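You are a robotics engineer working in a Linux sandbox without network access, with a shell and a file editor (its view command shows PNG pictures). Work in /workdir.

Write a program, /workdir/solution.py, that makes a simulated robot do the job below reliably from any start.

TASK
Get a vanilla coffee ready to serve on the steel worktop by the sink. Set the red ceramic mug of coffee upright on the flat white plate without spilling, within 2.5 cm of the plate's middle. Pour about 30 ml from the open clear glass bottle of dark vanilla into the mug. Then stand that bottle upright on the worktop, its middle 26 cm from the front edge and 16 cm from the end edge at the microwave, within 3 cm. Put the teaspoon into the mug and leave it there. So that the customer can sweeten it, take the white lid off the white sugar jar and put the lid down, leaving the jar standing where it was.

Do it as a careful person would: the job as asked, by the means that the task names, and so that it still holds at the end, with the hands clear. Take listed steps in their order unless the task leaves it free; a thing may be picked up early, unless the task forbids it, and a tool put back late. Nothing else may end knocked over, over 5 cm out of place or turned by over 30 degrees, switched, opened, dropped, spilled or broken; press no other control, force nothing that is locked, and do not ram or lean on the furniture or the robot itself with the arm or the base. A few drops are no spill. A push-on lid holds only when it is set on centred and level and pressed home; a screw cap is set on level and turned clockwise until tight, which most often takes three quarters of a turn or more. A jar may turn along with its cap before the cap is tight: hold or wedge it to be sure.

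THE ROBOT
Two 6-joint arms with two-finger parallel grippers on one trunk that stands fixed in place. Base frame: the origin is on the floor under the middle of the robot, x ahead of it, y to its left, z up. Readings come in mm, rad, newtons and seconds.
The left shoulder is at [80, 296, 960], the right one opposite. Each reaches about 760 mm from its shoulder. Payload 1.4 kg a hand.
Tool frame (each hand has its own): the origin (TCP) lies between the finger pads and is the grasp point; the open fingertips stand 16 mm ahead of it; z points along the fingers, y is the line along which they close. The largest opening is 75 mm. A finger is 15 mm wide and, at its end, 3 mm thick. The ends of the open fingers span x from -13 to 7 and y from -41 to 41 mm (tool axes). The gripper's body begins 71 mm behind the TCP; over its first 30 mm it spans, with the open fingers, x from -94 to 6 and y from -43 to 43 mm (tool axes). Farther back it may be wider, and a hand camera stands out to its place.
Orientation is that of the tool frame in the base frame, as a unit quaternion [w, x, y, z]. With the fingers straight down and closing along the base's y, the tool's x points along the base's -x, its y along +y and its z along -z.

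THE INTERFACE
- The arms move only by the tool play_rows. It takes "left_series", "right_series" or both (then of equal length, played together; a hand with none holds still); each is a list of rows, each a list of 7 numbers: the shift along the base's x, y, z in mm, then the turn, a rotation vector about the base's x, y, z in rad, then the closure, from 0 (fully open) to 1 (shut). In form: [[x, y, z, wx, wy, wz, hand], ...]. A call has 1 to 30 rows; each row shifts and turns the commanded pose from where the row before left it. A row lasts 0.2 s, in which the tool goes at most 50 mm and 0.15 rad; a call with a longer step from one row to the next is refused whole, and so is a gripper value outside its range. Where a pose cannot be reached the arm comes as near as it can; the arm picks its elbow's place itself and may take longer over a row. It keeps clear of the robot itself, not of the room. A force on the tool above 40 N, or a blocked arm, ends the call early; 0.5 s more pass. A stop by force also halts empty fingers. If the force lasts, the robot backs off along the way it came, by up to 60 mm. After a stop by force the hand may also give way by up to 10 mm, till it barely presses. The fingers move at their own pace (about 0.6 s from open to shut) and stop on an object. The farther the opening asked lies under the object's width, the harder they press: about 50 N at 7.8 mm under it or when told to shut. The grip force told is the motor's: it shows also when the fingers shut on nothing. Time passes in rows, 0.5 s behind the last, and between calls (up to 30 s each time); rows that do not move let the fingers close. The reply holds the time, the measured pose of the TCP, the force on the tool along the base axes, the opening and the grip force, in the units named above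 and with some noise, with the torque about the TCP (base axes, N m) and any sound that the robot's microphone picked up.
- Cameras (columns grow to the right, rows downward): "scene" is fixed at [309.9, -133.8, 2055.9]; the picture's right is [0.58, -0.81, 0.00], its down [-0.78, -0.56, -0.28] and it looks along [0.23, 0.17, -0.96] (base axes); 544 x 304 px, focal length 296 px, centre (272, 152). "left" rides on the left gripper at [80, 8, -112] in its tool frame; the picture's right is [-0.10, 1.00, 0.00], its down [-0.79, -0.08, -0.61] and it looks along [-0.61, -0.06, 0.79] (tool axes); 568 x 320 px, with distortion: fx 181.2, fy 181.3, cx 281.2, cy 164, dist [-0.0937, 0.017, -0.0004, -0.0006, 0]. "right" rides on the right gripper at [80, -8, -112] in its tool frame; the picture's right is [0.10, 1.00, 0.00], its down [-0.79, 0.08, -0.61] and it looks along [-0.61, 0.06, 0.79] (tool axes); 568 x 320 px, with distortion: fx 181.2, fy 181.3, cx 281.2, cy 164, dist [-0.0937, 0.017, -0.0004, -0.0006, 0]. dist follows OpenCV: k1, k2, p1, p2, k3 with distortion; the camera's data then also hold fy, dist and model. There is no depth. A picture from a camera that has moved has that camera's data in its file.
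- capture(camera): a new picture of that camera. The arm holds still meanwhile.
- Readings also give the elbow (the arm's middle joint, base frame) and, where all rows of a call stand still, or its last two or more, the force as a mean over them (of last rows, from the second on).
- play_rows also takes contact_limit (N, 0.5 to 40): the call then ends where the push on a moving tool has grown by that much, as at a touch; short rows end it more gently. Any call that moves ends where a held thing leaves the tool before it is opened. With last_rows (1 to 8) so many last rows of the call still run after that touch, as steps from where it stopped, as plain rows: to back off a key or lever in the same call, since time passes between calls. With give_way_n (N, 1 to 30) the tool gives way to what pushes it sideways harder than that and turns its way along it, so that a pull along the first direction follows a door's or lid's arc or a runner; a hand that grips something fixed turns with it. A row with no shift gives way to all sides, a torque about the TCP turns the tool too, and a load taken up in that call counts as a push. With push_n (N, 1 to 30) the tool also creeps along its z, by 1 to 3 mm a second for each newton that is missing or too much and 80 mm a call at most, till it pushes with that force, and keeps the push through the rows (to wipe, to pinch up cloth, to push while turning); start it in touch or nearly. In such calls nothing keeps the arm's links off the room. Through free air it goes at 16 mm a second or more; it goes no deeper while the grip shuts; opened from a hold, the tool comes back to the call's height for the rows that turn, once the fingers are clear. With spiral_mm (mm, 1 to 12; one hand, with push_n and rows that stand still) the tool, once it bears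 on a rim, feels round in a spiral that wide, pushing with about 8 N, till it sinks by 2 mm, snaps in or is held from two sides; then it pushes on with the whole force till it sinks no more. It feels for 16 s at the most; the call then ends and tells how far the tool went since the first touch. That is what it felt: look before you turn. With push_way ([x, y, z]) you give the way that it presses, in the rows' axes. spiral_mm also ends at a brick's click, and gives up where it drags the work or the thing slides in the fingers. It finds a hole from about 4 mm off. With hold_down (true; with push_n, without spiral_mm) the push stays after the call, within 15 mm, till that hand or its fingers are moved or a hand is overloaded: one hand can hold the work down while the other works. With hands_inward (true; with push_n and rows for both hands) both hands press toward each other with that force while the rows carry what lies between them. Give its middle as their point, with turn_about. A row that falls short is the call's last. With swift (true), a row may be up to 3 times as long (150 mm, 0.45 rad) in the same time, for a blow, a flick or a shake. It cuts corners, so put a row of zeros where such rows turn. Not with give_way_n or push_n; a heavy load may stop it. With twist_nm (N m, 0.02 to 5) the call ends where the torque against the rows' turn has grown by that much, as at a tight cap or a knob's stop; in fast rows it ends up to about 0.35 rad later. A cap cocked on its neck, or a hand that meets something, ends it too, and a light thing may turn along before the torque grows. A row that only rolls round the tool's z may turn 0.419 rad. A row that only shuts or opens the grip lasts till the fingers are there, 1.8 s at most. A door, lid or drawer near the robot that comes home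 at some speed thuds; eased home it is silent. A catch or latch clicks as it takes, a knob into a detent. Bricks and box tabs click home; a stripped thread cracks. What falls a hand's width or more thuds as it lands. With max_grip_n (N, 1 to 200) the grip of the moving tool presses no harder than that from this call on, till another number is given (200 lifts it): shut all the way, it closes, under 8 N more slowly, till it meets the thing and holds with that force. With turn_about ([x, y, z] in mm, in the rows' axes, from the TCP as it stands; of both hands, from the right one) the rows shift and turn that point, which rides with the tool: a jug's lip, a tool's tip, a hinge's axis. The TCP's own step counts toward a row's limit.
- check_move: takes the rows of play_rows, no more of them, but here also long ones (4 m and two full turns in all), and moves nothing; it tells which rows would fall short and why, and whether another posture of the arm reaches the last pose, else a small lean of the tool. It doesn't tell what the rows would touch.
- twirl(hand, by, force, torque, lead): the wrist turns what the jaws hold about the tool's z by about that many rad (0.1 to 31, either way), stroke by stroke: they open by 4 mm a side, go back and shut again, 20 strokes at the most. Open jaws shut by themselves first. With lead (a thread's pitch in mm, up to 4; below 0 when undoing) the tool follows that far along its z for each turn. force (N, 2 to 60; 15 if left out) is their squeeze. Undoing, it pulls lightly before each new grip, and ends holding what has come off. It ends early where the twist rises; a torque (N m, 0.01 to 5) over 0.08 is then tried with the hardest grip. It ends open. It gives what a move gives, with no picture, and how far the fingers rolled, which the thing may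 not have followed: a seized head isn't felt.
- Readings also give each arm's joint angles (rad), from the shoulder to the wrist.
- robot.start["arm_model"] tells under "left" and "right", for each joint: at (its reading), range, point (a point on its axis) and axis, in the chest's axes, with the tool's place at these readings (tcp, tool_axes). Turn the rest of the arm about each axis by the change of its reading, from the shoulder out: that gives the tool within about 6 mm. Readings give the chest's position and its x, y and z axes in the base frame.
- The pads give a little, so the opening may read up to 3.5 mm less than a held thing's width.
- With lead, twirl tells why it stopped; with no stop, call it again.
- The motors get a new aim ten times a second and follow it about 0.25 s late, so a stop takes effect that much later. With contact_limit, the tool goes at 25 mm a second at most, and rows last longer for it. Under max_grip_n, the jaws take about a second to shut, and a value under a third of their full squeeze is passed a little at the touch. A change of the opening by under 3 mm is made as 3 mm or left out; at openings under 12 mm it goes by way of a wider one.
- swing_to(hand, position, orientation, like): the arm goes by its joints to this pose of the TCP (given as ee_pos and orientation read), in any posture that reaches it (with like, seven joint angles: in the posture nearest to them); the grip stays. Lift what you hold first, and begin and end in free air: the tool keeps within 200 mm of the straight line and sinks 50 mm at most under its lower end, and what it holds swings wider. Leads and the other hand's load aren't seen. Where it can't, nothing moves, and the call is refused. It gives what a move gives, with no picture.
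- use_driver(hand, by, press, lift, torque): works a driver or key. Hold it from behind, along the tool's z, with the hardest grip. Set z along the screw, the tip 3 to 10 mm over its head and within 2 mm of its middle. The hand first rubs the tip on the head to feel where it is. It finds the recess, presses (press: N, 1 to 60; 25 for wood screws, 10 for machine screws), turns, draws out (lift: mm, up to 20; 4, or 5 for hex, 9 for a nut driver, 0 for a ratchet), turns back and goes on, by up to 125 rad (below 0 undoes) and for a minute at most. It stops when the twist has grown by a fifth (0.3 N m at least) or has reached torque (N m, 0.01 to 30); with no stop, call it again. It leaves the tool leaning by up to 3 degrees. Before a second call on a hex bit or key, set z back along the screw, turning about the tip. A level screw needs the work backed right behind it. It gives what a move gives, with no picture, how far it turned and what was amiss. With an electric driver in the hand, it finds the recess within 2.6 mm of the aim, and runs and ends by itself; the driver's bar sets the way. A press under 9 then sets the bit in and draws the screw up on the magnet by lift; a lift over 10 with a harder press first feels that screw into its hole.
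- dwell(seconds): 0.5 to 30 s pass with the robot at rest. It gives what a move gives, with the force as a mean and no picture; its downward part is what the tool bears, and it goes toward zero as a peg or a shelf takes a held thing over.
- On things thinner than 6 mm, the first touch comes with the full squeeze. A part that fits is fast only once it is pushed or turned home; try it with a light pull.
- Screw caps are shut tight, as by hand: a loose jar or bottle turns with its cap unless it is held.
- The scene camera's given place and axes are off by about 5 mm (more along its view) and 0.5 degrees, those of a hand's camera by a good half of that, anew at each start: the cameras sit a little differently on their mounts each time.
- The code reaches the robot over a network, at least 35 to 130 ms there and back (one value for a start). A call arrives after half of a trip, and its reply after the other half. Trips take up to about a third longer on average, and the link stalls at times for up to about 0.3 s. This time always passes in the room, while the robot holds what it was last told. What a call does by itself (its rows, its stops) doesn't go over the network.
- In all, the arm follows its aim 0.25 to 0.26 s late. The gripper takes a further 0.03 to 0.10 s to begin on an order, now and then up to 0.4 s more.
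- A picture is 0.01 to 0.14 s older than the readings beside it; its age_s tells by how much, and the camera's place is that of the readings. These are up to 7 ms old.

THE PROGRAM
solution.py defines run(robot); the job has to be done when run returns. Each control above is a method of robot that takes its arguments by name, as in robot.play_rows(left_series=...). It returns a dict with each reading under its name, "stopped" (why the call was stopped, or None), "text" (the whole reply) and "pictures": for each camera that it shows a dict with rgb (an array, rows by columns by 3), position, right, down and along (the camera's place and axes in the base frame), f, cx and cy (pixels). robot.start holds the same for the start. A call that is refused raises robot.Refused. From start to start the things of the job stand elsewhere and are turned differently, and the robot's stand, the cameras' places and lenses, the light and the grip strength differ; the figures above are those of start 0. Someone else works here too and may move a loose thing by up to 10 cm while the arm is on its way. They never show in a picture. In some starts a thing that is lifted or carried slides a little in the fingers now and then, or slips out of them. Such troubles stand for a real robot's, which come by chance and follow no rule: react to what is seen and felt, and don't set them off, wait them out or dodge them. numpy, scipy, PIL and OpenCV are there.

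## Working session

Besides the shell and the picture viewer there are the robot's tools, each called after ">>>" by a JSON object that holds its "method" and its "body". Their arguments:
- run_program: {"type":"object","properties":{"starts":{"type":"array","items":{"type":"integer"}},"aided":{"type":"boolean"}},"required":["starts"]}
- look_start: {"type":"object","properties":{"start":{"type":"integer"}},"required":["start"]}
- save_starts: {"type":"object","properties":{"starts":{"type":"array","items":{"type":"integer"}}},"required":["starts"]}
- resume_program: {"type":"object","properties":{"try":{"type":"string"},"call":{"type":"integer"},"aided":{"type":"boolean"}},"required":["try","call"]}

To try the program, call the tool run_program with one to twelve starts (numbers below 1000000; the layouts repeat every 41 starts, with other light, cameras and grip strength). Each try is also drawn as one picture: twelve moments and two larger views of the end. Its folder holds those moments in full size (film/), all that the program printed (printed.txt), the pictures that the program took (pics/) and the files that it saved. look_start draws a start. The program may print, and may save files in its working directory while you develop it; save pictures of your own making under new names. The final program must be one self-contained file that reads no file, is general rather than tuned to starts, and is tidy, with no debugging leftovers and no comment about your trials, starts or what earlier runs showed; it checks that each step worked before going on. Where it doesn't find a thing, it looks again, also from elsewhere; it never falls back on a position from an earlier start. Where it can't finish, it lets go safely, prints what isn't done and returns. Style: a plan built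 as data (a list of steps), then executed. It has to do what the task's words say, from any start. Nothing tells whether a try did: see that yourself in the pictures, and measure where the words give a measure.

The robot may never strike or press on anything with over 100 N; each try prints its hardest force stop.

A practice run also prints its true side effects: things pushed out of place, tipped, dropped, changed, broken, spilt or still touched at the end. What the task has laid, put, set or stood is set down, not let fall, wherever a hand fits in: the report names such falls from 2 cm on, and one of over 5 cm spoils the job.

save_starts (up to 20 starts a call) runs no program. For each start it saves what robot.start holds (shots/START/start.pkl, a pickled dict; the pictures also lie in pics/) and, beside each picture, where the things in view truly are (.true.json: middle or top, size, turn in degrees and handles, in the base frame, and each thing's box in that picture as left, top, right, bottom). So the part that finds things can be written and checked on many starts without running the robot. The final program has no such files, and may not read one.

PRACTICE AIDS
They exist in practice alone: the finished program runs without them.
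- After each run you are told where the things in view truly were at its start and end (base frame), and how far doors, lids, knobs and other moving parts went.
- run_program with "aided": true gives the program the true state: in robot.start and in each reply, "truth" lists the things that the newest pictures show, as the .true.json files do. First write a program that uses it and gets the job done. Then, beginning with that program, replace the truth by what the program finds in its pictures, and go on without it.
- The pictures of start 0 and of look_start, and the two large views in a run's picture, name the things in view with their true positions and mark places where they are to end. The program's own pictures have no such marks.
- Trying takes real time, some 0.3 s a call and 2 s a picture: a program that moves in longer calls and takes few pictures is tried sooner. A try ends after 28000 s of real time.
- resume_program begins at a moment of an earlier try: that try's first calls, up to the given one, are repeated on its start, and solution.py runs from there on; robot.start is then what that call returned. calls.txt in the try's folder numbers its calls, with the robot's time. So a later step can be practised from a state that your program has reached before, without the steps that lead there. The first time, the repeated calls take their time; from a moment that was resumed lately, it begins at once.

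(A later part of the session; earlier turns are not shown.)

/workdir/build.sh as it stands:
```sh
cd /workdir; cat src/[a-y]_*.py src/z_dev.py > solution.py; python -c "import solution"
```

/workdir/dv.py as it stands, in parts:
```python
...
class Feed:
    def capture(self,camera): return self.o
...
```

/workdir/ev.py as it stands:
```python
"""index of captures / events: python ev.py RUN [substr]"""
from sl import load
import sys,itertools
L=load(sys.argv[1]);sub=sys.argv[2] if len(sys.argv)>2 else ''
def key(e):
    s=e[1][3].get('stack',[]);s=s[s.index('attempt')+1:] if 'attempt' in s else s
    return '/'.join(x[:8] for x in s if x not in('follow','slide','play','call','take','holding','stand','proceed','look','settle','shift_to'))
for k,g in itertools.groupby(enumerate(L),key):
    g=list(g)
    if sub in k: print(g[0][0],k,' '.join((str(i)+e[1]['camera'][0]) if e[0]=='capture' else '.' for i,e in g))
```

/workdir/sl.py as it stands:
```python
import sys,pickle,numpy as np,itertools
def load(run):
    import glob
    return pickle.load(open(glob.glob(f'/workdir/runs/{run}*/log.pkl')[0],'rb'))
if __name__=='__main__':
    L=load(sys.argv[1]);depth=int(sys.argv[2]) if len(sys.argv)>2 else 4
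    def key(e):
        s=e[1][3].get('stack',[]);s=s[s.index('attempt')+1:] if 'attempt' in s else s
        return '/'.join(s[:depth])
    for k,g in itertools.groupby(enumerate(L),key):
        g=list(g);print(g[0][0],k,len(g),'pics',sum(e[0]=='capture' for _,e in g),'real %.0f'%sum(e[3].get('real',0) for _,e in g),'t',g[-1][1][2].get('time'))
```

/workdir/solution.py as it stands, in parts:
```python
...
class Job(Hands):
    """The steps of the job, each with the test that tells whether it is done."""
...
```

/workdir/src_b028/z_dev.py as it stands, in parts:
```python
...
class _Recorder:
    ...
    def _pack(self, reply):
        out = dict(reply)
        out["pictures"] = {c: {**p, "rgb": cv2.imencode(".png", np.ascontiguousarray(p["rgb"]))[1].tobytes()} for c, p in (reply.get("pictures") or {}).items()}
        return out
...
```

```bash
cd /workdir && cat src/b_arm.py src/z_dev.py
```

```text
# ---------------------------------------------------------------- moving an arm

STIFFNESS = np.radians([80, 80, 80, 10, 10, 10]) * 1000    # N mm per degree at each joint
FRICTION = np.array([0.2, 0.72, 0.43, 0.32, 0.25, 0.2])    # by so much a moving joint lags
STRIDE, SWEEP = 42.0, 7.0                                  # the longest shift and turn of a row
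SPARE = 0.6                                                # commands keep so far off the joints' ends


class Arm:
    """One arm. Its joints are soft, stick and read a little wrong; its moves allow for that."""

    def __init__(self, robot, side, readings):
        self.robot, self.side, self.readings = robot, side, readings
        self.other = None               # the other arm
        self.offsets = np.zeros(6)      # the constant part of true joints minus read joints
        self.trim = np.zeros(6)         # by how much the joints come to rest off their aim
        self.command = self.read        # the joints last commanded
        self.lead = np.zeros(6)         # the part of that command which overcomes friction
        self.target = self.joints       # the true joints last wanted
        self.gap = self.opening         # the opening wanted by the end of the next move
        self.last_gap = self.gap
        self.grasp = None               # set for as long as the fingers are around a thing
        self.held = None                # that thing's name, once they are shut on it
        self.pull = 0.0                 # the upward force on it, in N
        self.mount = inv(tool_pose(side, self.read)) @ camera_pose(readings["pictures"][side])

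    @property
    def read(self):
        angles, sign = np.degrees(self.readings[self.side + "_joint angles"]), SIDES[self.side]
        return np.array([-sign * angles[0], angles[1], angles[3], angles[4],
                         sign * (angles[5] - 90), -sign * angles[6]])

    @property
    def opening(self):
        return self.readings[self.side + "_opening"]

    @property
    def joints(self):
        return self.read + self.misreading(self.read)

    @property
    def pose(self):
        return tool_pose(self.side, self.joints)

    @property
    def wanted(self):
        return tool_pose(self.side, self.target)

    @property
    def held_pose(self):
        return self.pose @ inv(self.grasp.tool)

    @property
    def load(self):
        return load_balls(self.held, self.grasp.tool) if self.held else NO_BALLS

    @property
    def pins(self):
        """Whether the fingers are shut on a thing that stays where it stands."""
        return self.gap == 0 and not self.held

    def balls(self):
        return arm_balls(self.side, self.joints, self.opening, self.load)

    def feels_thing(self):
        """Whether the shut fingers stand as far apart as the grasp wants."""
        return self.gap == 0 and self.grasp.width[0] < self.opening < self.grasp.width[1]

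    def misreading(self, joints):
        """True joints minus read joints: the offsets, and the shoulder's bend under the arm's weight."""
        lever = apart(tool_pose(self.side, joints) @ shift(-44, 0, -110), shift(*arm_base(self.side)))
        return self.offsets + columns(0, 0.0029 * (lever - 320), 0, 0, 0, 0)

    def give(self, joints):
        """By how much the joints have to be overdriven for the pull."""
        if not self.pull:
            return 0
        *frames, tool = joint_frames(self.side, joints)
        middle = origin(tool @ inv(self.grasp.tool) @ shift(z=self.grasp.tool[2, 3]))
        return self.pull * columns(*(np.cross(frame[..., :3, axis], middle - origin(frame))[..., 2]
                                     for frame, axis in zip(frames, JOINT_AXES))) / STIFFNESS

    def play(self, commands):
        """Plays one row to each of the joint commands."""
        poses = tool_pose(self.side, np.vstack([self.command, commands]))
        gaps = np.where(np.arange(len(commands))[::-1] < 3, self.gap, self.last_gap)
        rows = np.column_stack([np.diff(origin(poses), axis=0),
                                np.radians(rotation_between(poses[:-1], poses[1:])),
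                                np.clip(1 - gaps / WIDEST, 0, 1)])
        reply = self.robot.play_rows(**{self.side + "_series": rows.tolist()})
        self.readings.update(reply)
        self.command, self.last_gap = commands[-1], self.gap
        if reply["stopped"]:
            for arm in (self, self.other):      # a stop resets the commanded pose of both
                arm.begin_here()
            if "left the tool" in reply["stopped"]:
                self.gap = self.last_gap = max(self.opening, 1)
            raise Trouble(f"the {self.side} arm was stopped: {reply['stopped']}")
        if "out of reach" in reply["text"]:
            self.begin_here()
            raise Trouble(f"the {self.side} arm has fallen short")

    def begin_here(self):
        self.command, self.lead, self.target = self.read, np.zeros(6), self.joints

    def follow(self, joints, pace=1.0):
        """Moves smoothly through true joints."""
        joints = np.clip(np.atleast_2d(joints), LOWEST + self.offsets, HIGHEST + self.offsets)
        aims = np.vstack([self.command - self.lead,
                          joints - self.misreading(joints) + self.trim + self.give(joints)])
        aims = resampled(aims, np.arange(len(aims)), np.arange(0, len(joints) + 0.01, 0.1))
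        leads = list(accumulate(np.diff(aims, axis=0), initial=self.lead,
                                func=lambda lead, step: np.clip(lead + 5 * step, -FRICTION, FRICTION)))
        commands = np.clip(aims + leads, LOWEST + SPARE, HIGHEST - SPARE)
        self.target, self.lead = joints[-1], leads[-1]
        efforts = np.maximum(effort(self.side, commands), effort(self.side, aims) / pace)
        clock = np.append(0, np.cumsum(efforts))
        calls = int(np.ceil(clock[-1] / 26))
        span = clock[-1] / calls
        rows = np.arange(np.ceil(span) + 2)
        ticks = np.cumsum(np.minimum(np.minimum(rows + 1, rows[::-1] + 1), 3))
        for call in range(calls):
            self.play(resampled(commands, clock, span * (call + ticks / ticks[-1])))

    def slide(self, poses, pace):
        """Moves through tool poses, or as near to them as the arm gets."""
        joints, room = solve_joints(self.side, poses, self.offsets)
        if room.min() < -12:
            raise Trouble(f"the {self.side} arm cannot reach")
        self.follow(joints, pace)

    def shift_to(self, pose, pace):
        self.slide(straight(self.wanted, pose, 6), pace)

    def settle(self, within):
        """Makes up for what the joints still trail; the hand must be free to move."""
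        for _ in range(3):
            miss = norm(origin(self.wanted) - origin(self.pose))
            if miss > 45:
                raise Trouble(f"the {self.side} hand is held back")
            near = max(miss, norm(rotation_between(self.wanted, self.pose))) < within
            self.trim = np.clip(self.trim + (0.5 if near else 0.9) * (self.target - self.joints), -4, 4)
            if near:
                return
            self.follow(self.target, 0.5)

    def bear(self, pull):
        """Changes the pull on the held thing without moving it."""
        self.pull = pull
        self.follow(self.target, 0.4)

    def touch_down(self, pose):
        """Lowers the hand to a pose, and farther for as long as it meets nothing."""
        self.shift_to(pose, 0.2)
        self.pull = 0.0
        for depth in range(10, 60, 10):
            self.shift_to(shift(z=-depth) @ pose, 0.25)
            if self.pose[2, 3] > self.wanted[2, 3] + 6:
                return
        raise Trouble(f"the {self.side} hand found nothing under it")

    def relax(self):
        """Stops pressing on whatever the hand touches."""
        self.pull, self.trim = 0.0, np.zeros(6)
        self.follow(self.joints, 0.5)

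    def grip(self, gap):
        self.gap = gap
        self.play(np.array([self.command] * 2))


def both_arms(robot, readings):
    left, right = (Arm(robot, side, readings) for side in SIDES)
    left.other, right.other = right, left
    return {"left": left, "right": right}


def effort(side, joints):
    """How many rows at full speed each step from one set of joints to the next takes."""
    poses = tool_pose(side, joints)
    return np.max([norm(np.diff(origin(poses), axis=0), axis=1) / STRIDE,
                   norm(rotation_between(poses[:-1], poses[1:]), axis=1) / SWEEP,
                   np.abs(np.diff(joints, axis=0)).max(1) / (1.5 * SWEEP)], axis=0) + 1e-6


def resampled(values, clock, times):
    return np.column_stack([np.interp(times, clock, column) for column in values.T])


def camera_pose(picture):
    pose = shift(*picture["position"])
    left, _, right = np.linalg.svd(columns(picture["right"], picture["down"], picture["along"]))
    pose[:3, :3] = left @ right
    return pose


import pickle as _pickle, time as _time, traceback as _tb
class _Recorder:
    def __init__(self, robot):
        self.robot, self.Refused, self.start = robot, robot.Refused, robot.start
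        self.log = [("start", {}, self._pack(robot.start), {})]
    def _pack(self, reply):
        out = dict(reply)
        out["pictures"] = {c: {**p, "rgb": cv2.imencode(".png", np.ascontiguousarray(p["rgb"]))[1].tobytes()} for c, p in (reply.get("pictures") or {}).items()}
        return out
    def __getattr__(self, name):
        def call(**kw):
            t = _time.time()
            reply = getattr(self.robot, name)(**kw)
            self.log.append((name, kw, self._pack(reply), dict(_tag(), real=_time.time() - t)))
            return reply
        return call
def _tag():
    import sys
    f = sys._getframe(2); names = []; info = {}
    while f:
        names.append(f.f_code.co_name)
        if f.f_code.co_name == "play" and "self" in f.f_locals:
            a = f.f_locals["self"]
            info.update(side=a.side, aim=np.array(f.f_locals["commands"][-1]), before=np.array(a.command), lead=np.array(a.lead), offsets=a.offsets.copy(),
                        held=a.held, pull=a.pull, trim=a.trim.copy(), target=np.array(a.target), gap=a.gap,
                        grasp=a.grasp and a.grasp.tool)
        if f.f_code.co_name == "attempt":
            j = f.f_locals["job"]; w = j.world
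            info.update(things={n: (t.pose.copy(), t.seen) for n, t in w.things.items()}, corner=w.corner,
                        errors={n: c.errors.copy() for n, c in w.cameras.items()}, poured=j.poured,
                        arms={s: dict(held=a.held, grasp=a.grasp and a.grasp.tool, joints=a.joints, opening=a.opening) for s, a in w.arms.items()})
        if f.f_code.co_name in ("pour", "dose"):
            info.update({k: f.f_locals[k] for k in ("tilt", "watched") if k in f.f_locals})
        f = f.f_back
    info["stack"] = [n for n in names[::-1] if not n.startswith(("<", "_"))]
    return info
_run = run
def run(robot):
    rec = _Recorder(robot); t = _time.time(); c = _time.process_time()
    try:
        _run(rec)
    except Exception:
        print(_tb.format_exc()[-900:])
    finally:
        _pickle.dump(rec.log, open("log.pkl", "wb"))
        print("calls", len(rec.log), "real %.0f cpu %.0f" % (_time.time() - t, _time.process_time() - c))
```

```bash
cd /workdir && cat src/d_world.py
```

```text
# ---------------------------------------------------------------- what stands where

# The things in the order in which they are sought, with the least score that counts as seen.
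LEAST = {"plate": 0.4, "mug": 0.35, "soap": 0.22, "jar": 0.22, "open jar": 0.2, "bowl": 0.22,
         "bottle": 0.17, "lid": 0.38, "spoon": 0.45, "cap": 0.25}
LANDMARKS = ("plate", "mug", "soap", "jar", "bottle")
BYSTANDERS = {"soap", "bowl", "cap"}        # they play no part in the job and are only kept clear of
MOVED = 16.0        # a thing that shows farther than this from its place has been moved

# How far a fit may shift and turn a thing, and how thoroughly it is sought.
Leeway = namedtuple("Leeway", "spread turned rounds count")
STANDING = Leeway((5, 5, 5), lambda: np.eye(4), 6, 120)
LYING = Leeway((13, 13, 5, 7), lambda swing: shift(-85) @ turn(2, swing) @ shift(85), 12, 1000)
HANGING = Leeway((13, 13, 13, 5, 5), lambda roll, pitch: turn(0, roll) @ turn(1, pitch), 12, 1000)


@dataclass(eq=False)
class Thing:
    """A thing for as long as it stays in one place."""
    name: str
    pose: np.ndarray
    seen: bool = False      # whether pictures bear this place out

    @property
    def shape(self):
        return SHAPES[self.name]

    @property
    def middle(self):
        return origin(self.pose @ shift(z=self.shape.height / 2))

    @property
    def upright(self):
        return self.pose[2, 2] > 0.9

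    def balls(self):
        return placed(self.pose, self.shape.balls())


class World:
    """Keeps the cameras' errors and the things' places in agreement with the pictures."""

    def __init__(self, robot, arms):
        self.robot, self.arms = robot, arms
        self.cameras = {name: Camera(name, arms.get(name)) for name in ("scene", *arms)}
        self.views = []         # the latest pictures
        self.things = {}        # by name; what a hand holds is not among them
        self.corner = None      # where the worktop's front edge meets its end edge
        self.kept_free = NO_BALLS       # room in which nothing is to be put aside
        self.bare_mug = None    # a view of the mug from before the spoon was taken

    def take(self, camera):
        picture = self.robot.capture(camera=camera)["pictures"][camera]
        return View(self.cameras[camera], picture, np.vstack([arm.balls() for arm in self.arms.values()]))

    def put(self, name, pose, seen=False):
        self.things[name] = Thing(name, pose, seen)

    def on_worktop(self, x, y, margin):
        """Whether places lie this far inside the flat part between the microwave and the sink."""
        depth, length = x - self.corner[0], self.corner[1] - y
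        return ((depth > margin) & (depth < 570 - margin) & (length > margin) &
                ((length < 760 - margin) | (depth < 80 - margin)))

    def find_corner(self):
        front = worktop_edge(self.views, 0, np.arange(200, 700, 2.0), (-400, 200))
        end = worktop_edge(self.views, 1, np.arange(820, 0, -2.0), (front + 10, front + 400))
        self.corner = np.array([front, end])

    def find_all(self, names):
        """Seeks the things all over the worktop, and corrects the cameras by what they show."""
        if "spoon" in self.things:
            self.recheck(self.things["spoon"])
        before, sightings, names = self.things, [], names - ({"spoon"} if self.spoon_is_in() else set())
        self.things = {name: thing for name, thing in before.items() if name not in names}
        self.adjust([], (4, 3, 2, 1.5, 1, 0.7, 0.5, 0.4))
        self.find_corner()
        for name in (name for name in LEAST if name in names):
            pose, score = self.search(name, self.corner + (0, -850), self.corner + (610, 0))
            if name in before and name != "spoon":
                pose[:3, :3] = before[name].pose[:3, :3]
            self.put(name, pose, score > LEAST[name])
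            thing = self.things[name]
            if thing.seen and name in LANDMARKS:
                steps = [(view, self.sight(thing, view)) for view in self.views]
                sightings += [(thing, view, placed(inv(view.pose), thing.middle[None] + step)[0])
                              for view, step in steps if step is not None]
                self.adjust(sightings, (0.5, 0.4, 0.4))
        self.find_corner()
        self.find_handle()

    def adjust(self, sightings, slacks):
        """Corrects the cameras and the things' places together, by robust least squares."""
        cameras = list(self.cameras.values())
        ends = np.cumsum([0] + [len(camera.errors) for camera in cameras])
        slots = {camera: slice(*ends[index:index + 2]) for index, camera in enumerate(cameras)}
        things = list(dict.fromkeys(thing for thing, _, _ in sightings))
        spread = np.concatenate([camera.spread for camera in cameras] + [np.full(2 * len(things), 15.0)])
        for slack in slacks:
            errors = np.concatenate([camera.errors for camera in cameras] + [np.zeros(2 * len(things))])
            terms = []
            for view in self.views:
                slope = np.zeros((3, len(spread)))
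                slope[:, slots[view.camera]] = view.turns
                terms.append((slope, *view.squareness(slack)))
            for thing, view, sighting in sightings:
                ray = view.pose[:3, :3] @ sighting
                slope = np.zeros((3, len(spread)))
                slope[:, slots[view.camera]] = view.shifts + np.radians(np.cross(view.turns.T, ray).T)
                slope[:2, ends[-1] + 2 * things.index(thing):][:, :2] = -np.eye(2)
                miss, firm = origin(view.pose) + ray - thing.middle, firmness(view, thing, ray)
                terms.append((slope, miss, firm / (1 + miss @ firm @ miss / 9)))
            change = -np.linalg.solve(
                np.diag(spread ** -2) + sum(slope.T @ firm @ slope for slope, _, firm in terms),
                errors / spread ** 2 + sum(slope.T @ firm @ miss for slope, miss, firm in terms))
            for camera in cameras:
                camera.correct(change[slots[camera]])
            for thing, step in zip(things, change[ends[-1]:].reshape(-1, 2)):
                thing.pose = shift(*step) @ thing.pose
            for view in self.views:
                view.locate()

    def shelf(self):
        """Balls along the front of the wall shelf, which can hide the back of the worktop from above."""
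        return columns(self.corner[0] + 490, self.corner[1] - np.arange(0, 900, 50), TOP + 750, 100)

    def ranges(self, view, name):
        """The view's range map of the arms, the shelf and all things but the named one."""
        screens = {thing: thing.balls for thing in self.things.values() if thing.name != name}
        screens["shelf"] = self.shelf
        for screen in screens.keys() - view.shadows.keys():
            view.shadows[screen] = view.range_map(screens[screen]())
        shadows = np.min([view.shadows[screen] for screen in screens], axis=0)
        if SHAPES[name].radius < 20:        # a small thing is lost next to a large one's outline
            shadows = cv2.erode(shadows, np.ones((3, 3))) - 60
        return np.minimum(view.screened, shadows)

    def shown(self, thing, view):
        """The share of the thing that the view would show."""
        return edge_fit(view, thing.shape, thing.pose[None], self.ranges(view, thing.name))[1][0]

    def scorer(self, name, views, fine=1):
        """A function that tells how well the views bear out the thing at each of some poses."""
        shape, ranges = SHAPES[name], [self.ranges(view, name) for view in views]

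        def score(poses):
            fit, shown = np.sum([edge_fit(view, shape, poses, screen, fine)
                                 for view, screen in zip(views, ranges)], axis=0)
            colour = sum(colour_fit(view, shape, poses, screen) for view, screen in zip(views, ranges))
            share = 0.67 if name == "spoon" else 0.33
            ends = placed(poses, Spoon.edge[[3, -1]])
            inside = self.on_worktop(ends[..., 0], ends[..., 1], -5).all(1) | (name != "spoon")
            expected = 0.7 * shown + 0.1 + 0.3 * len(views)
            return inside * 1.5 * ((1 - share) * fit + share * colour) / expected
        return score

    def search(self, name, low, high):
        """The best pose for a thing between two corners of the worktop, and its score."""
        shape, score = SHAPES[name], self.scorer(name, self.views)
        x, y = combos(*(np.arange(start, end, 6.0) for start, end in zip(low, high)))
        poses, free = shift(x, y, TOP), self.on_worktop(x, y, -5)
        for other in self.things.values():
            distance = apart(poses, other.pose)
            if (name, other.name) == ("mug", "plate"):
                poses[distance < 80, 2, 3] += PLATE_FLOOR
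            elif other.name not in (name, "spoon") and other.pose[2, 3] < TOP + 2:
                free &= distance > 0.8 * (shape.radius + other.shape.radius)
        poses = poses[free]
        if shape.colour:
            probe = SPOON_BOWL if name == "spoon" else shape
            colour = sum(colour_fit(view, probe, poses, self.ranges(view, name)) for view in self.views)
            poses = poses[np.argsort(-colour)[:120 if name == "spoon" else 2000]]
        if name == "spoon":
            poses = (poses[:, None] @ turn(2, np.arange(0, 360, 6))).reshape(-1, 4, 4)
        scores = np.concatenate([score(part) for part in np.array_split(poses, len(poses) // 2000 + 1)])
        found, marks = [], poses @ shift(-80 * (name == "spoon"))
        for _ in range(4):
            best = scores.argmax()
            scores[apart(marks, marks[best]) < 20] = -1
            found.append(self.polish(name, self.views, poses[best]))
        return max(found, key=lambda pair: pair[1])

    def polish(self, name, views, pose):
        """The best pose close to the given one, and its score."""
        score = self.scorer(name, views, 2)

        def moved(trials):
            return shift(*trials.T[:2]) @ pose @ turn(2, trials.T[2] * (name == "spoon"))
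        pose = moved(best_fit(lambda trials: score(moved(trials)), [4] * 3, 4, 64))
        return pose, score(pose[None])[0]

    def sight(self, thing, view):
        """The step from the thing's place to where this one view puts it; None if it does not show."""
        if self.shown(thing, view) < 0.55:
            return None
        leeway = LYING if thing.name == "spoon" else STANDING
        return step_to_fit(view, thing.shape, thing.pose, self.ranges(view, thing.name), leeway)

    def held_step(self, arm):
        """How far, in the held thing's frame, the hand's own camera shows its foot off its place."""
        view, pose = self.take(arm.side), arm.held_pose
        ranges = view.range_map(arm_balls(arm.side, arm.joints, arm.opening))
        step = step_to_fit(view, SHAPES[arm.held], pose, ranges, HANGING)
        return np.zeros(3) if step is None else step @ pose[:3, :3]

    def held_wall(self, arm):
        """The pattern that the held bottle shows to the hand's own camera."""
        return bottle_wall(self.take(arm.side), arm.held_pose @ turn(2, heading(arm.grasp.tool)))

    def close_up(self, thing, view):
        """The thing's pose as the hand with this camera will meet it."""
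        step = self.sight(thing, view)
        if step is None:
            if not thing.seen:
                raise Trouble(f"the {thing.name} does not show from close by")
            return thing.pose
        firm = firmness(view, thing, thing.middle - origin(view.pose))
        return shift(*np.linalg.solve(firm + np.eye(3) / 9, firm @ step)) @ thing.pose

    def find_handle(self):
        """Turns the mug to where red stands out from its body."""
        mug, angles = self.things["mug"], np.arange(0, 360, 5)
        votes = 0.15 * cos(angles)
        for view in self.views:
            points = placed(inv(view.pose) @ mug.pose @ turn(2, angles), HANDLE_BALLS[:, :3])
            pixels = view.project(points)
            beside = np.where(view.range_map(mug.balls()) < 1e4, 0, view.screened)
            votes += (sampled(view.colours["red"], *pixels) * view.shows(points, *pixels, beside)).mean(1)
        votes = ndimage.gaussian_filter1d(votes, 1, mode="wrap")
        mug.pose = mug.pose @ turn(2, angles[votes.argmax()])

    def identify(self, name, names):
        """Which of the names the latest pictures give a thing; it is kept under that one."""
        pose = self.things.pop(name).pose
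        name = max(names, key=lambda name: self.polish(name, self.views, pose)[1])
        self.put(name, pose, True)
        return name

    def spoon_is_in(self):
        return "spoon" in self.things and self.things["spoon"].seen and not self.things["spoon"].upright

    def rim_change(self):
        """How much the fixed camera's picture has changed where a spoon would lean on the mug's rim."""
        view = self.latest("scene")
        way, out = np.meshgrid(np.arange(0, 360, 4), np.arange(12, 52, 3))
        cone = columns(out * cos(way), out * sin(way), MUG_RIM + 1.8 * (out - 36))
        points = placed(inv(view.pose), cone + origin(self.things["mug"].pose))
        pixels = view.project(points)
        before, after = (np.log(sampled(one.rgb, *pixels).mean(2) + 30) for one in (self.bare_mug, view))
        change = np.abs(after - before - np.median(after - before))
        return (change * view.shows(points, *pixels, view.screened)).mean(0).max()

    def recheck(self, thing):
        """Follows a thing by the latest pictures; tells whether it is no longer where it was."""
        if not thing.upright:
            thing.seen = thing.seen or self.rim_change() > 0.3
            return False
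        name, place = thing.name, origin(thing.pose)[:2]
        views = [view for view in self.views if self.shown(thing, view) > 0.5]
        if not views:
            return False
        pose, score = self.polish(name, views, thing.pose)
        if score < 1.5 * LEAST[name]:
            elsewhere, better = self.search(name, place - 125, place + 125)
            if better > max(1.3 * score, LEAST[name]):
                pose, score = elsewhere, better
                if name != "spoon":
                    pose[:3, :3] = thing.pose[:3, :3]
        was_seen, thing.seen = thing.seen, score > LEAST[name]
        unmoved = self.scorer(name, views, 2)(thing.pose[None])[0]
        moved = thing.seen and apart(pose, thing.pose) > MOVED and score > 1.3 * unmoved
        if moved or thing.seen and not was_seen:
            self.put(name, pose, True)
        return moved

    def look(self, first="scene", enough=None):
        """Tells whether anything was moved; it stops at a picture that plainly shows the thing named."""
        self.views = []
        for camera in sorted(self.cameras, key=lambda camera: camera != first):
            self.views.append(self.take(camera))
            if enough and self.plainly_there(self.things[enough], self.views[-1]):
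                return False
        moved = [self.recheck(thing) for thing in list(self.things.values()) if thing.name not in BYSTANDERS]
        if "mug" in self.things:
            self.find_handle()
        return any(moved)

    def plainly_there(self, thing, view):
        if any(arm.pins for arm in self.arms.values()):
            return True
        if self.shown(thing, view) < 0.5:
            return False
        pose, score = self.polish(thing.name, [view], thing.pose)
        return score > 1.5 * LEAST[thing.name] and apart(pose, thing.pose) < MOVED

    def latest(self, camera):
        return next(view for view in self.views if view.camera.name == camera)


def step_to_fit(view, shape, pose, ranges, leeway):
    """The step that fits a shape to the view, if any does."""
    def score(trials):
        poses = shift(*trials.T[:3]) @ pose @ leeway.turned(*trials.T[3:])
        fit, shown = edge_fit(view, shape, poses, ranges, 2)
        return (fit / np.maximum(shown, 0.6) + 0.3 * colour_fit(view, shape, poses, ranges)
                - 0.004 * ((trials / leeway.spread) ** 2).sum(1))
    best = best_fit(score, leeway.spread, leeway.rounds, leeway.count)
    return best[:3] if score(best[None])[0] > 0.3 else None


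def firmness(view, thing, ray):
    """How firmly a sighting along this ray fixes a thing: well across the ray, less along it."""
    distance = norm(ray)
    pixel = distance / view.focal[0]
    across = np.hypot(0.5 * pixel, 0.7)
    along = np.hypot(0.5 * pixel / thing.shape.radius, 0.015) * distance
    lengthwise = np.outer(ray, ray) / distance ** 2
    return (np.eye(3) - lengthwise) / across ** 2 + lengthwise / along ** 2
```

```bash
cd /workdir && ls runs | tail -15 && cat runs/028_start1262*/printed.txt | tail -30 && python ev.py 028_start1262 2>/dev/null | sed -n 1,400p | awk 'NR>0' | tail -60 | cut -c1-170
```

```text
027_start828
027_start849
027_start853
028_start1231
028_start1234
028_start1237
028_start1240
028_start1243
028_start1246
028_start1250
028_start1254
028_start1257
028_start1262
028_start828
028_start853
Trouble (pour 30 ml of vanilla into the mug): nothing more arrives in the mug; the bottle may have turned in the fingers
Trouble (put the teaspoon into the mug): the right arm was stopped: stopped in row 13 (right hand): the held thing left the tool; the commanded pose is now the measured one
Trouble (put the teaspoon into the mug): the right arm was stopped: stopped in row 6 (right hand): the held thing left the tool; the commanded pose is now the measured one
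Trouble (put the teaspoon into the mug): no hand can take the spoon
Trouble (put the teaspoon into the mug): no hand can take the spoon
Trouble (put the teaspoon into the mug): no hand can take the spoon
Trouble (put the teaspoon into the mug): no hand can take the spoon
Trouble (put the teaspoon into the mug): no hand can take the spoon
Trouble (put the teaspoon into the mug): no hand can take the spoon
Trouble (put the teaspoon into the mug): no hand can take the spoon
Trouble (put the teaspoon into the mug): no hand can take the spoon
Trouble (put the teaspoon into the mug): no hand can take the spoon
Trouble (put the teaspoon into the mug): no hand can take the spoon
Trouble (put the teaspoon into the mug): no hand can take the spoon
Trouble (put the teaspoon into the mug): no hand can take the spoon
Not done: put the teaspoon into the mug
calls 563 real 3221 cpu 196
324 review/park/let_go/grip .
325 review/park/let_go .
326 review/park/travel .
327 review 327s 328l 329r
330 survey 330s 331l 332r . 334l . 336l . . 339r . 341r .
343 dip_spoo 343s
344 review 344s 345l 346r
347 survey 347s 348l 349r . 351l . 353l . . 356r . 358r .
360 dip_spoo 360s
361 review 361s 362l 363r
364 survey 364s 365l 366r . 368l . 370l . . 373r . 375r .
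377 dip_spoo 377s
378 review 378s 379l 380r
381 survey 381s 382l 383r . 385l . 387l . . 390r . 392r .
394 dip_spoo 394s
395 review 395s 396l 397r
398 survey 398s 399l 400r . 402l . 404l . . 407r . 409r .
411 dip_spoo 411s
412 review 412s 413l 414r
415 survey 415s 416l 417r . 419l . 421l . . 424r . 426r .
428 dip_spoo 428s
429 review 429s 430l 431r
432 survey 432s 433l 434r . 436l . 438l . . 441r . 443r .
445 dip_spoo 445s
446 review 446s 447l 448r
449 survey 449s 450l 451r . 453l . 455l . . 458r . 460r .
462 dip_spoo 462s
463 review 463s 464l 465r
466 survey 466s 467l 468r . 470l . 472l . . 475r . 477r .
479 dip_spoo 479s
480 review 480s 481l 482r
483 survey 483s 484l 485r . 487l . 489l . . 492r . 494r .
496 dip_spoo 496s
497 review 497s 498l 499r
500 survey 500s 501l 502r . 504l . 506l . . 509r . 511r .
513 dip_spoo 513s
514 review 514s 515l 516r
517 dip_spoo 517s
518 review 518s 519l 520r
521 open_jar/close_on/travel . 522l . 524l . 526l
527 open_jar/close_on . . .
530 open_jar/close_on/grip .
531 open_jar/close_on/travel . 532r . 534r . 536r
537 open_jar/close_on . .
539 open_jar/close_on/grip .
540 open_jar/pull_lid/bear . .
542 open_jar/pull_lid .
543 open_jar/let_go/relax .
544 open_jar/let_go/grip .
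545 open_jar/let_go .
546 review/park/travel .
547 review 547s 548l 549r
550 lay_lid/put_asid/set_down/lower/carry .
551 lay_lid/put_asid/set_down/lower/touch_do . .
553 lay_lid/put_asid/set_down/let_go/relax .
554 lay_lid/put_asid/set_down/let_go/grip .
555 lay_lid/put_asid/set_down/let_go .
556 lay_lid/put_asid/review/park/travel .
557 lay_lid/put_asid/review 557s 558l 559r
560 review 560s 561l 562r
```

```bash
cd /workdir && cat > hack_resume.py <<'EOF'

_Job_init = Job.__init__
def _init(self, robot):
    start = dict(robot.start); pics = {}
    for c in ("scene", "left", "right"):
        r = robot.capture(camera=c); pics[c] = r["pictures"][c]; start.update(r)
    start["pictures"] = pics
    robot.start = start
    robot.log[0] = ("start", {}, robot._pack(start), {})
    _Job_init(self, robot)
    self.poured = 30
Job.__init__ = _init
EOF
cat src/[a-y]_*.py src/z_dev.py hack_resume.py > solution.py; python -c "import solution"; sed -n 322,332p runs/028_start1262/calls.txt | cut -c1-150
```

```text
322 474.6 s play_rows
323 475.8 s play_rows
324 477.0 s play_rows
325 479.0 s play_rows
326 482.4 s play_rows
327 482.4 s capture
328 482.6 s capture
329 482.7 s capture
330 483.2 s capture
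331 483.3 s capture
332 483.5 s capture
```

>>> {"method": "resume_program", "body": {"try": "028_start1262", "call": 329}}

```text
start 1262: the program ran to its end; ended at 701 s after 148 calls; force stops 0; side effects: none; picture: runs/029_start1262/film.png
truly, at the start (base frame, mm): mug middle [629.0, -344.0, 957.0], turned 90.0 degrees; side plate middle [616.0, -124.0, 920.0], turned -102.0 degrees; vanilla bottle middle [728.0, 119.0, 987.0], turned 81.0 degrees; left back counter worktop top [662.0, -27.0, 910.0], turned -90.0 degrees; teaspoon middle [425.0, -225.0, 917.0], turned 43.0 degrees; sugar jar middle [436.0, 1.0, 978.0], turned -80.0 degrees; brown vanilla cap middle [500.0, 280.0, 918.0], turned 90.0 degrees; microwave timer dial middle [530.0, 497.0, 948.0], turned to 0.0 degrees (shut 0.0, open 300.0); white sugar lid middle [436.0, 1.0, 1044.0], turned -80.0 degrees
truly, at the end (base frame, mm): mug middle [617.0, -115.0, 964.0], turned 122.0 degrees; side plate middle [616.0, -124.0, 920.0], turned -102.0 degrees; vanilla bottle middle [611.0, 186.0, 987.0], turned 161.0 degrees; left back counter worktop top [662.0, -27.0, 910.0], turned -90.0 degrees; teaspoon middle [642.0, -121.0, 985.0], turned -167.0 degrees; sugar jar middle [431.0, 3.0, 978.0], turned -81.0 degrees; white sugar lid middle [431.0, 142.0, 925.0], turned -22.0 degrees; brown vanilla cap middle [500.0, 280.0, 918.0], turned 90.0 degrees; microwave power dial middle [530.0, 497.0, 1045.0], turned to 180.0 degrees (shut 0.0, open 180.0); microwave timer dial middle [530.0, 497.0, 948.0], turned to 0.0 degrees (shut 0.0, open 300.0)
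truly, parts that move: microwave timer dial turns from 0 (shut) to 300 (open) degrees: 0 at the start, 0 to 0 on the way, 0 at the end; washing-up liquid pump slides from 0 (shut) to 14 (open) mm: -0 at the start, -0 to -0 on the way, -0 at the end; tap spout turns from 0 (shut) to 60 (open) degrees: 0 at the start, 0 to 0 on the way, 0 at the end; microwave power dial turns from 0 (shut) to 180 (open) degrees: 180 at the start, 180 to 180 on the way, 180 at the end; back counter cupboard door turns from 0 (shut) to 94 (open) degrees: 0 at the start, 0 to 0 on the way, 0 at the end
Trouble (put the teaspoon into the mug): the spoon had to be drawn into the open
All is done.
calls 149 real 639 cpu 36
```

View /workdir/runs/029_start1262/film.png

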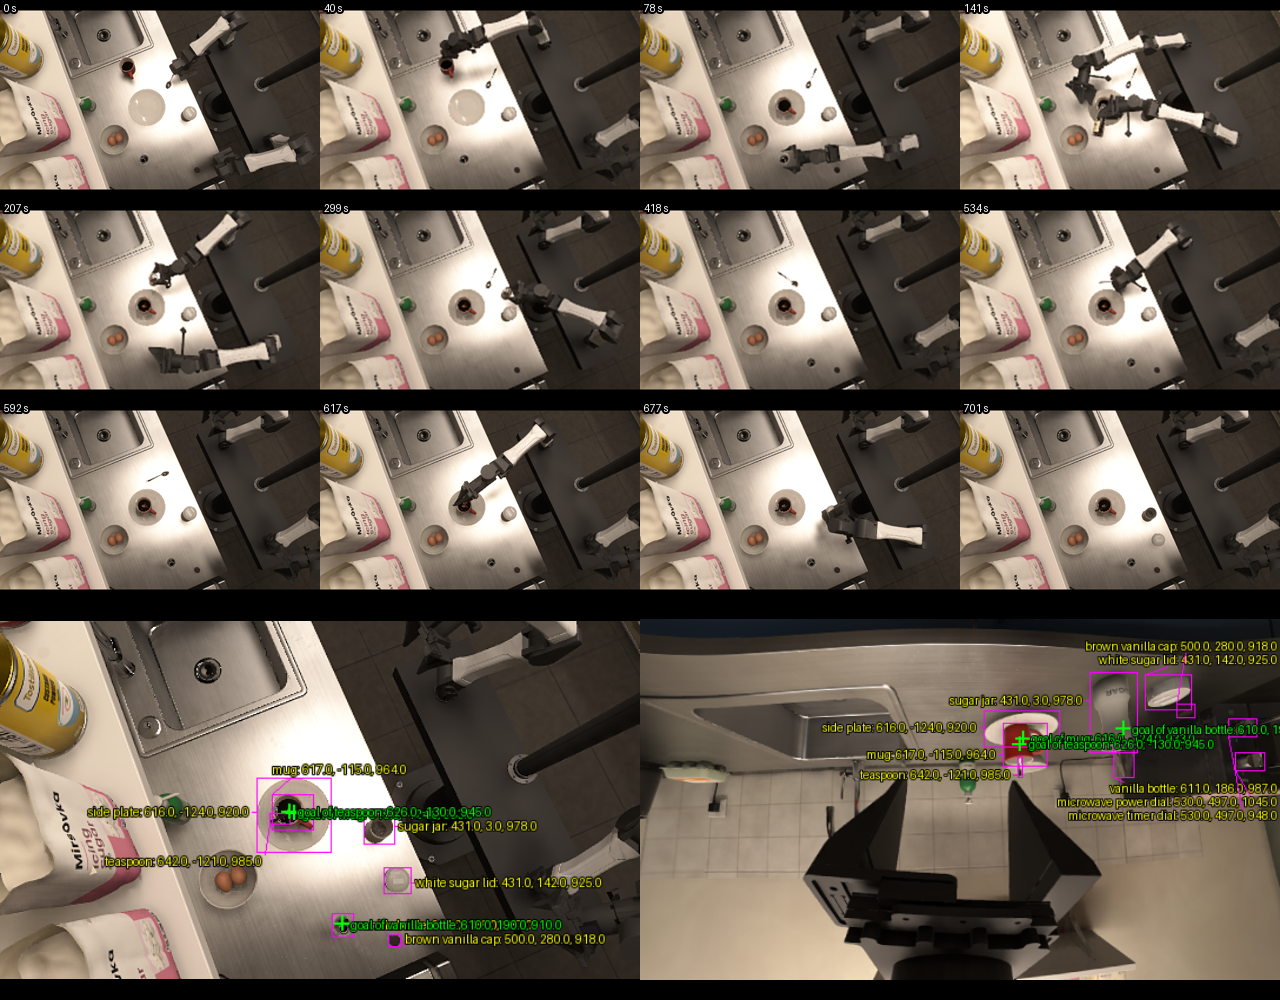

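```bash
cd /workdir && bash build.sh && python ev.py 029_start1262 | cut -c1-140 | head -50
```

```text
0  .
1 run/run 1s 2l 3r
4 survey . . 6s 7l 8r . 10l . 12l . . 15r . 17r .
19 dip_spoo 19s
20 dip_spoo/drag_spo/close_on/travel . 21r . 23r . 25r
26 dip_spoo/drag_spo/close_on . . . .
30 dip_spoo/drag_spo/close_on/touch_do . .
32 dip_spoo/drag_spo/close_on/grip .
33 dip_spoo/drag_spo .
34 review/park/let_go/relax .
35 review/park/let_go/grip .
36 review/park/let_go .
37 review/park/travel .
38 review 38s 39l 40r
41 survey 41s 42l 43r . 45l . 47l . . 50r . 52r .
54 dip_spoo 54s
55 dip_spoo/pick/close_on/travel . 56r . 58r 59s . 61r
62 dip_spoo/pick/close_on .
63 dip_spoo/pick/close_on/touch_do . .
65 dip_spoo/pick/close_on/grip .
66 dip_spoo/pick/lift .
67 dip_spoo/set_down/lower/carry .
68 dip_spoo/set_down/lower/touch_do . .
70 dip_spoo/set_down/let_go/relax .
71 dip_spoo/set_down/let_go/grip .
72 dip_spoo/set_down/let_go .
73 dip_spoo/review/park/travel .
74 dip_spoo/review 74s 75l 76r
77 dip_spoo/pick/close_on/travel . 78r . 80r . 82r 83s 84l
85 dip_spoo/pick/close_on .
86 dip_spoo/pick/close_on/touch_do . .
88 dip_spoo/pick/close_on/grip .
89 dip_spoo/pick/lift .
90 dip_spoo/travel . 91s . 93s . 95s
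96 dip_spoo/touch_do . . . .
100 dip_spoo/let_go/relax .
101 dip_spoo/let_go/grip .
102 dip_spoo/let_go .
103 review/park/travel .
104 review 104s 105l 106r
107 open_jar/close_on/travel . 108r . 110r . 112r
113 open_jar/close_on . .
115 open_jar/close_on/grip .
116 open_jar/close_on/travel . 117l . 119l . 121l
122 open_jar/close_on . .
124 open_jar/close_on/grip .
125 open_jar/pull_lid/bear . .
127 open_jar/pull_lid .
128 open_jar/let_go/relax .
129 open_jar/let_go/grip .
```

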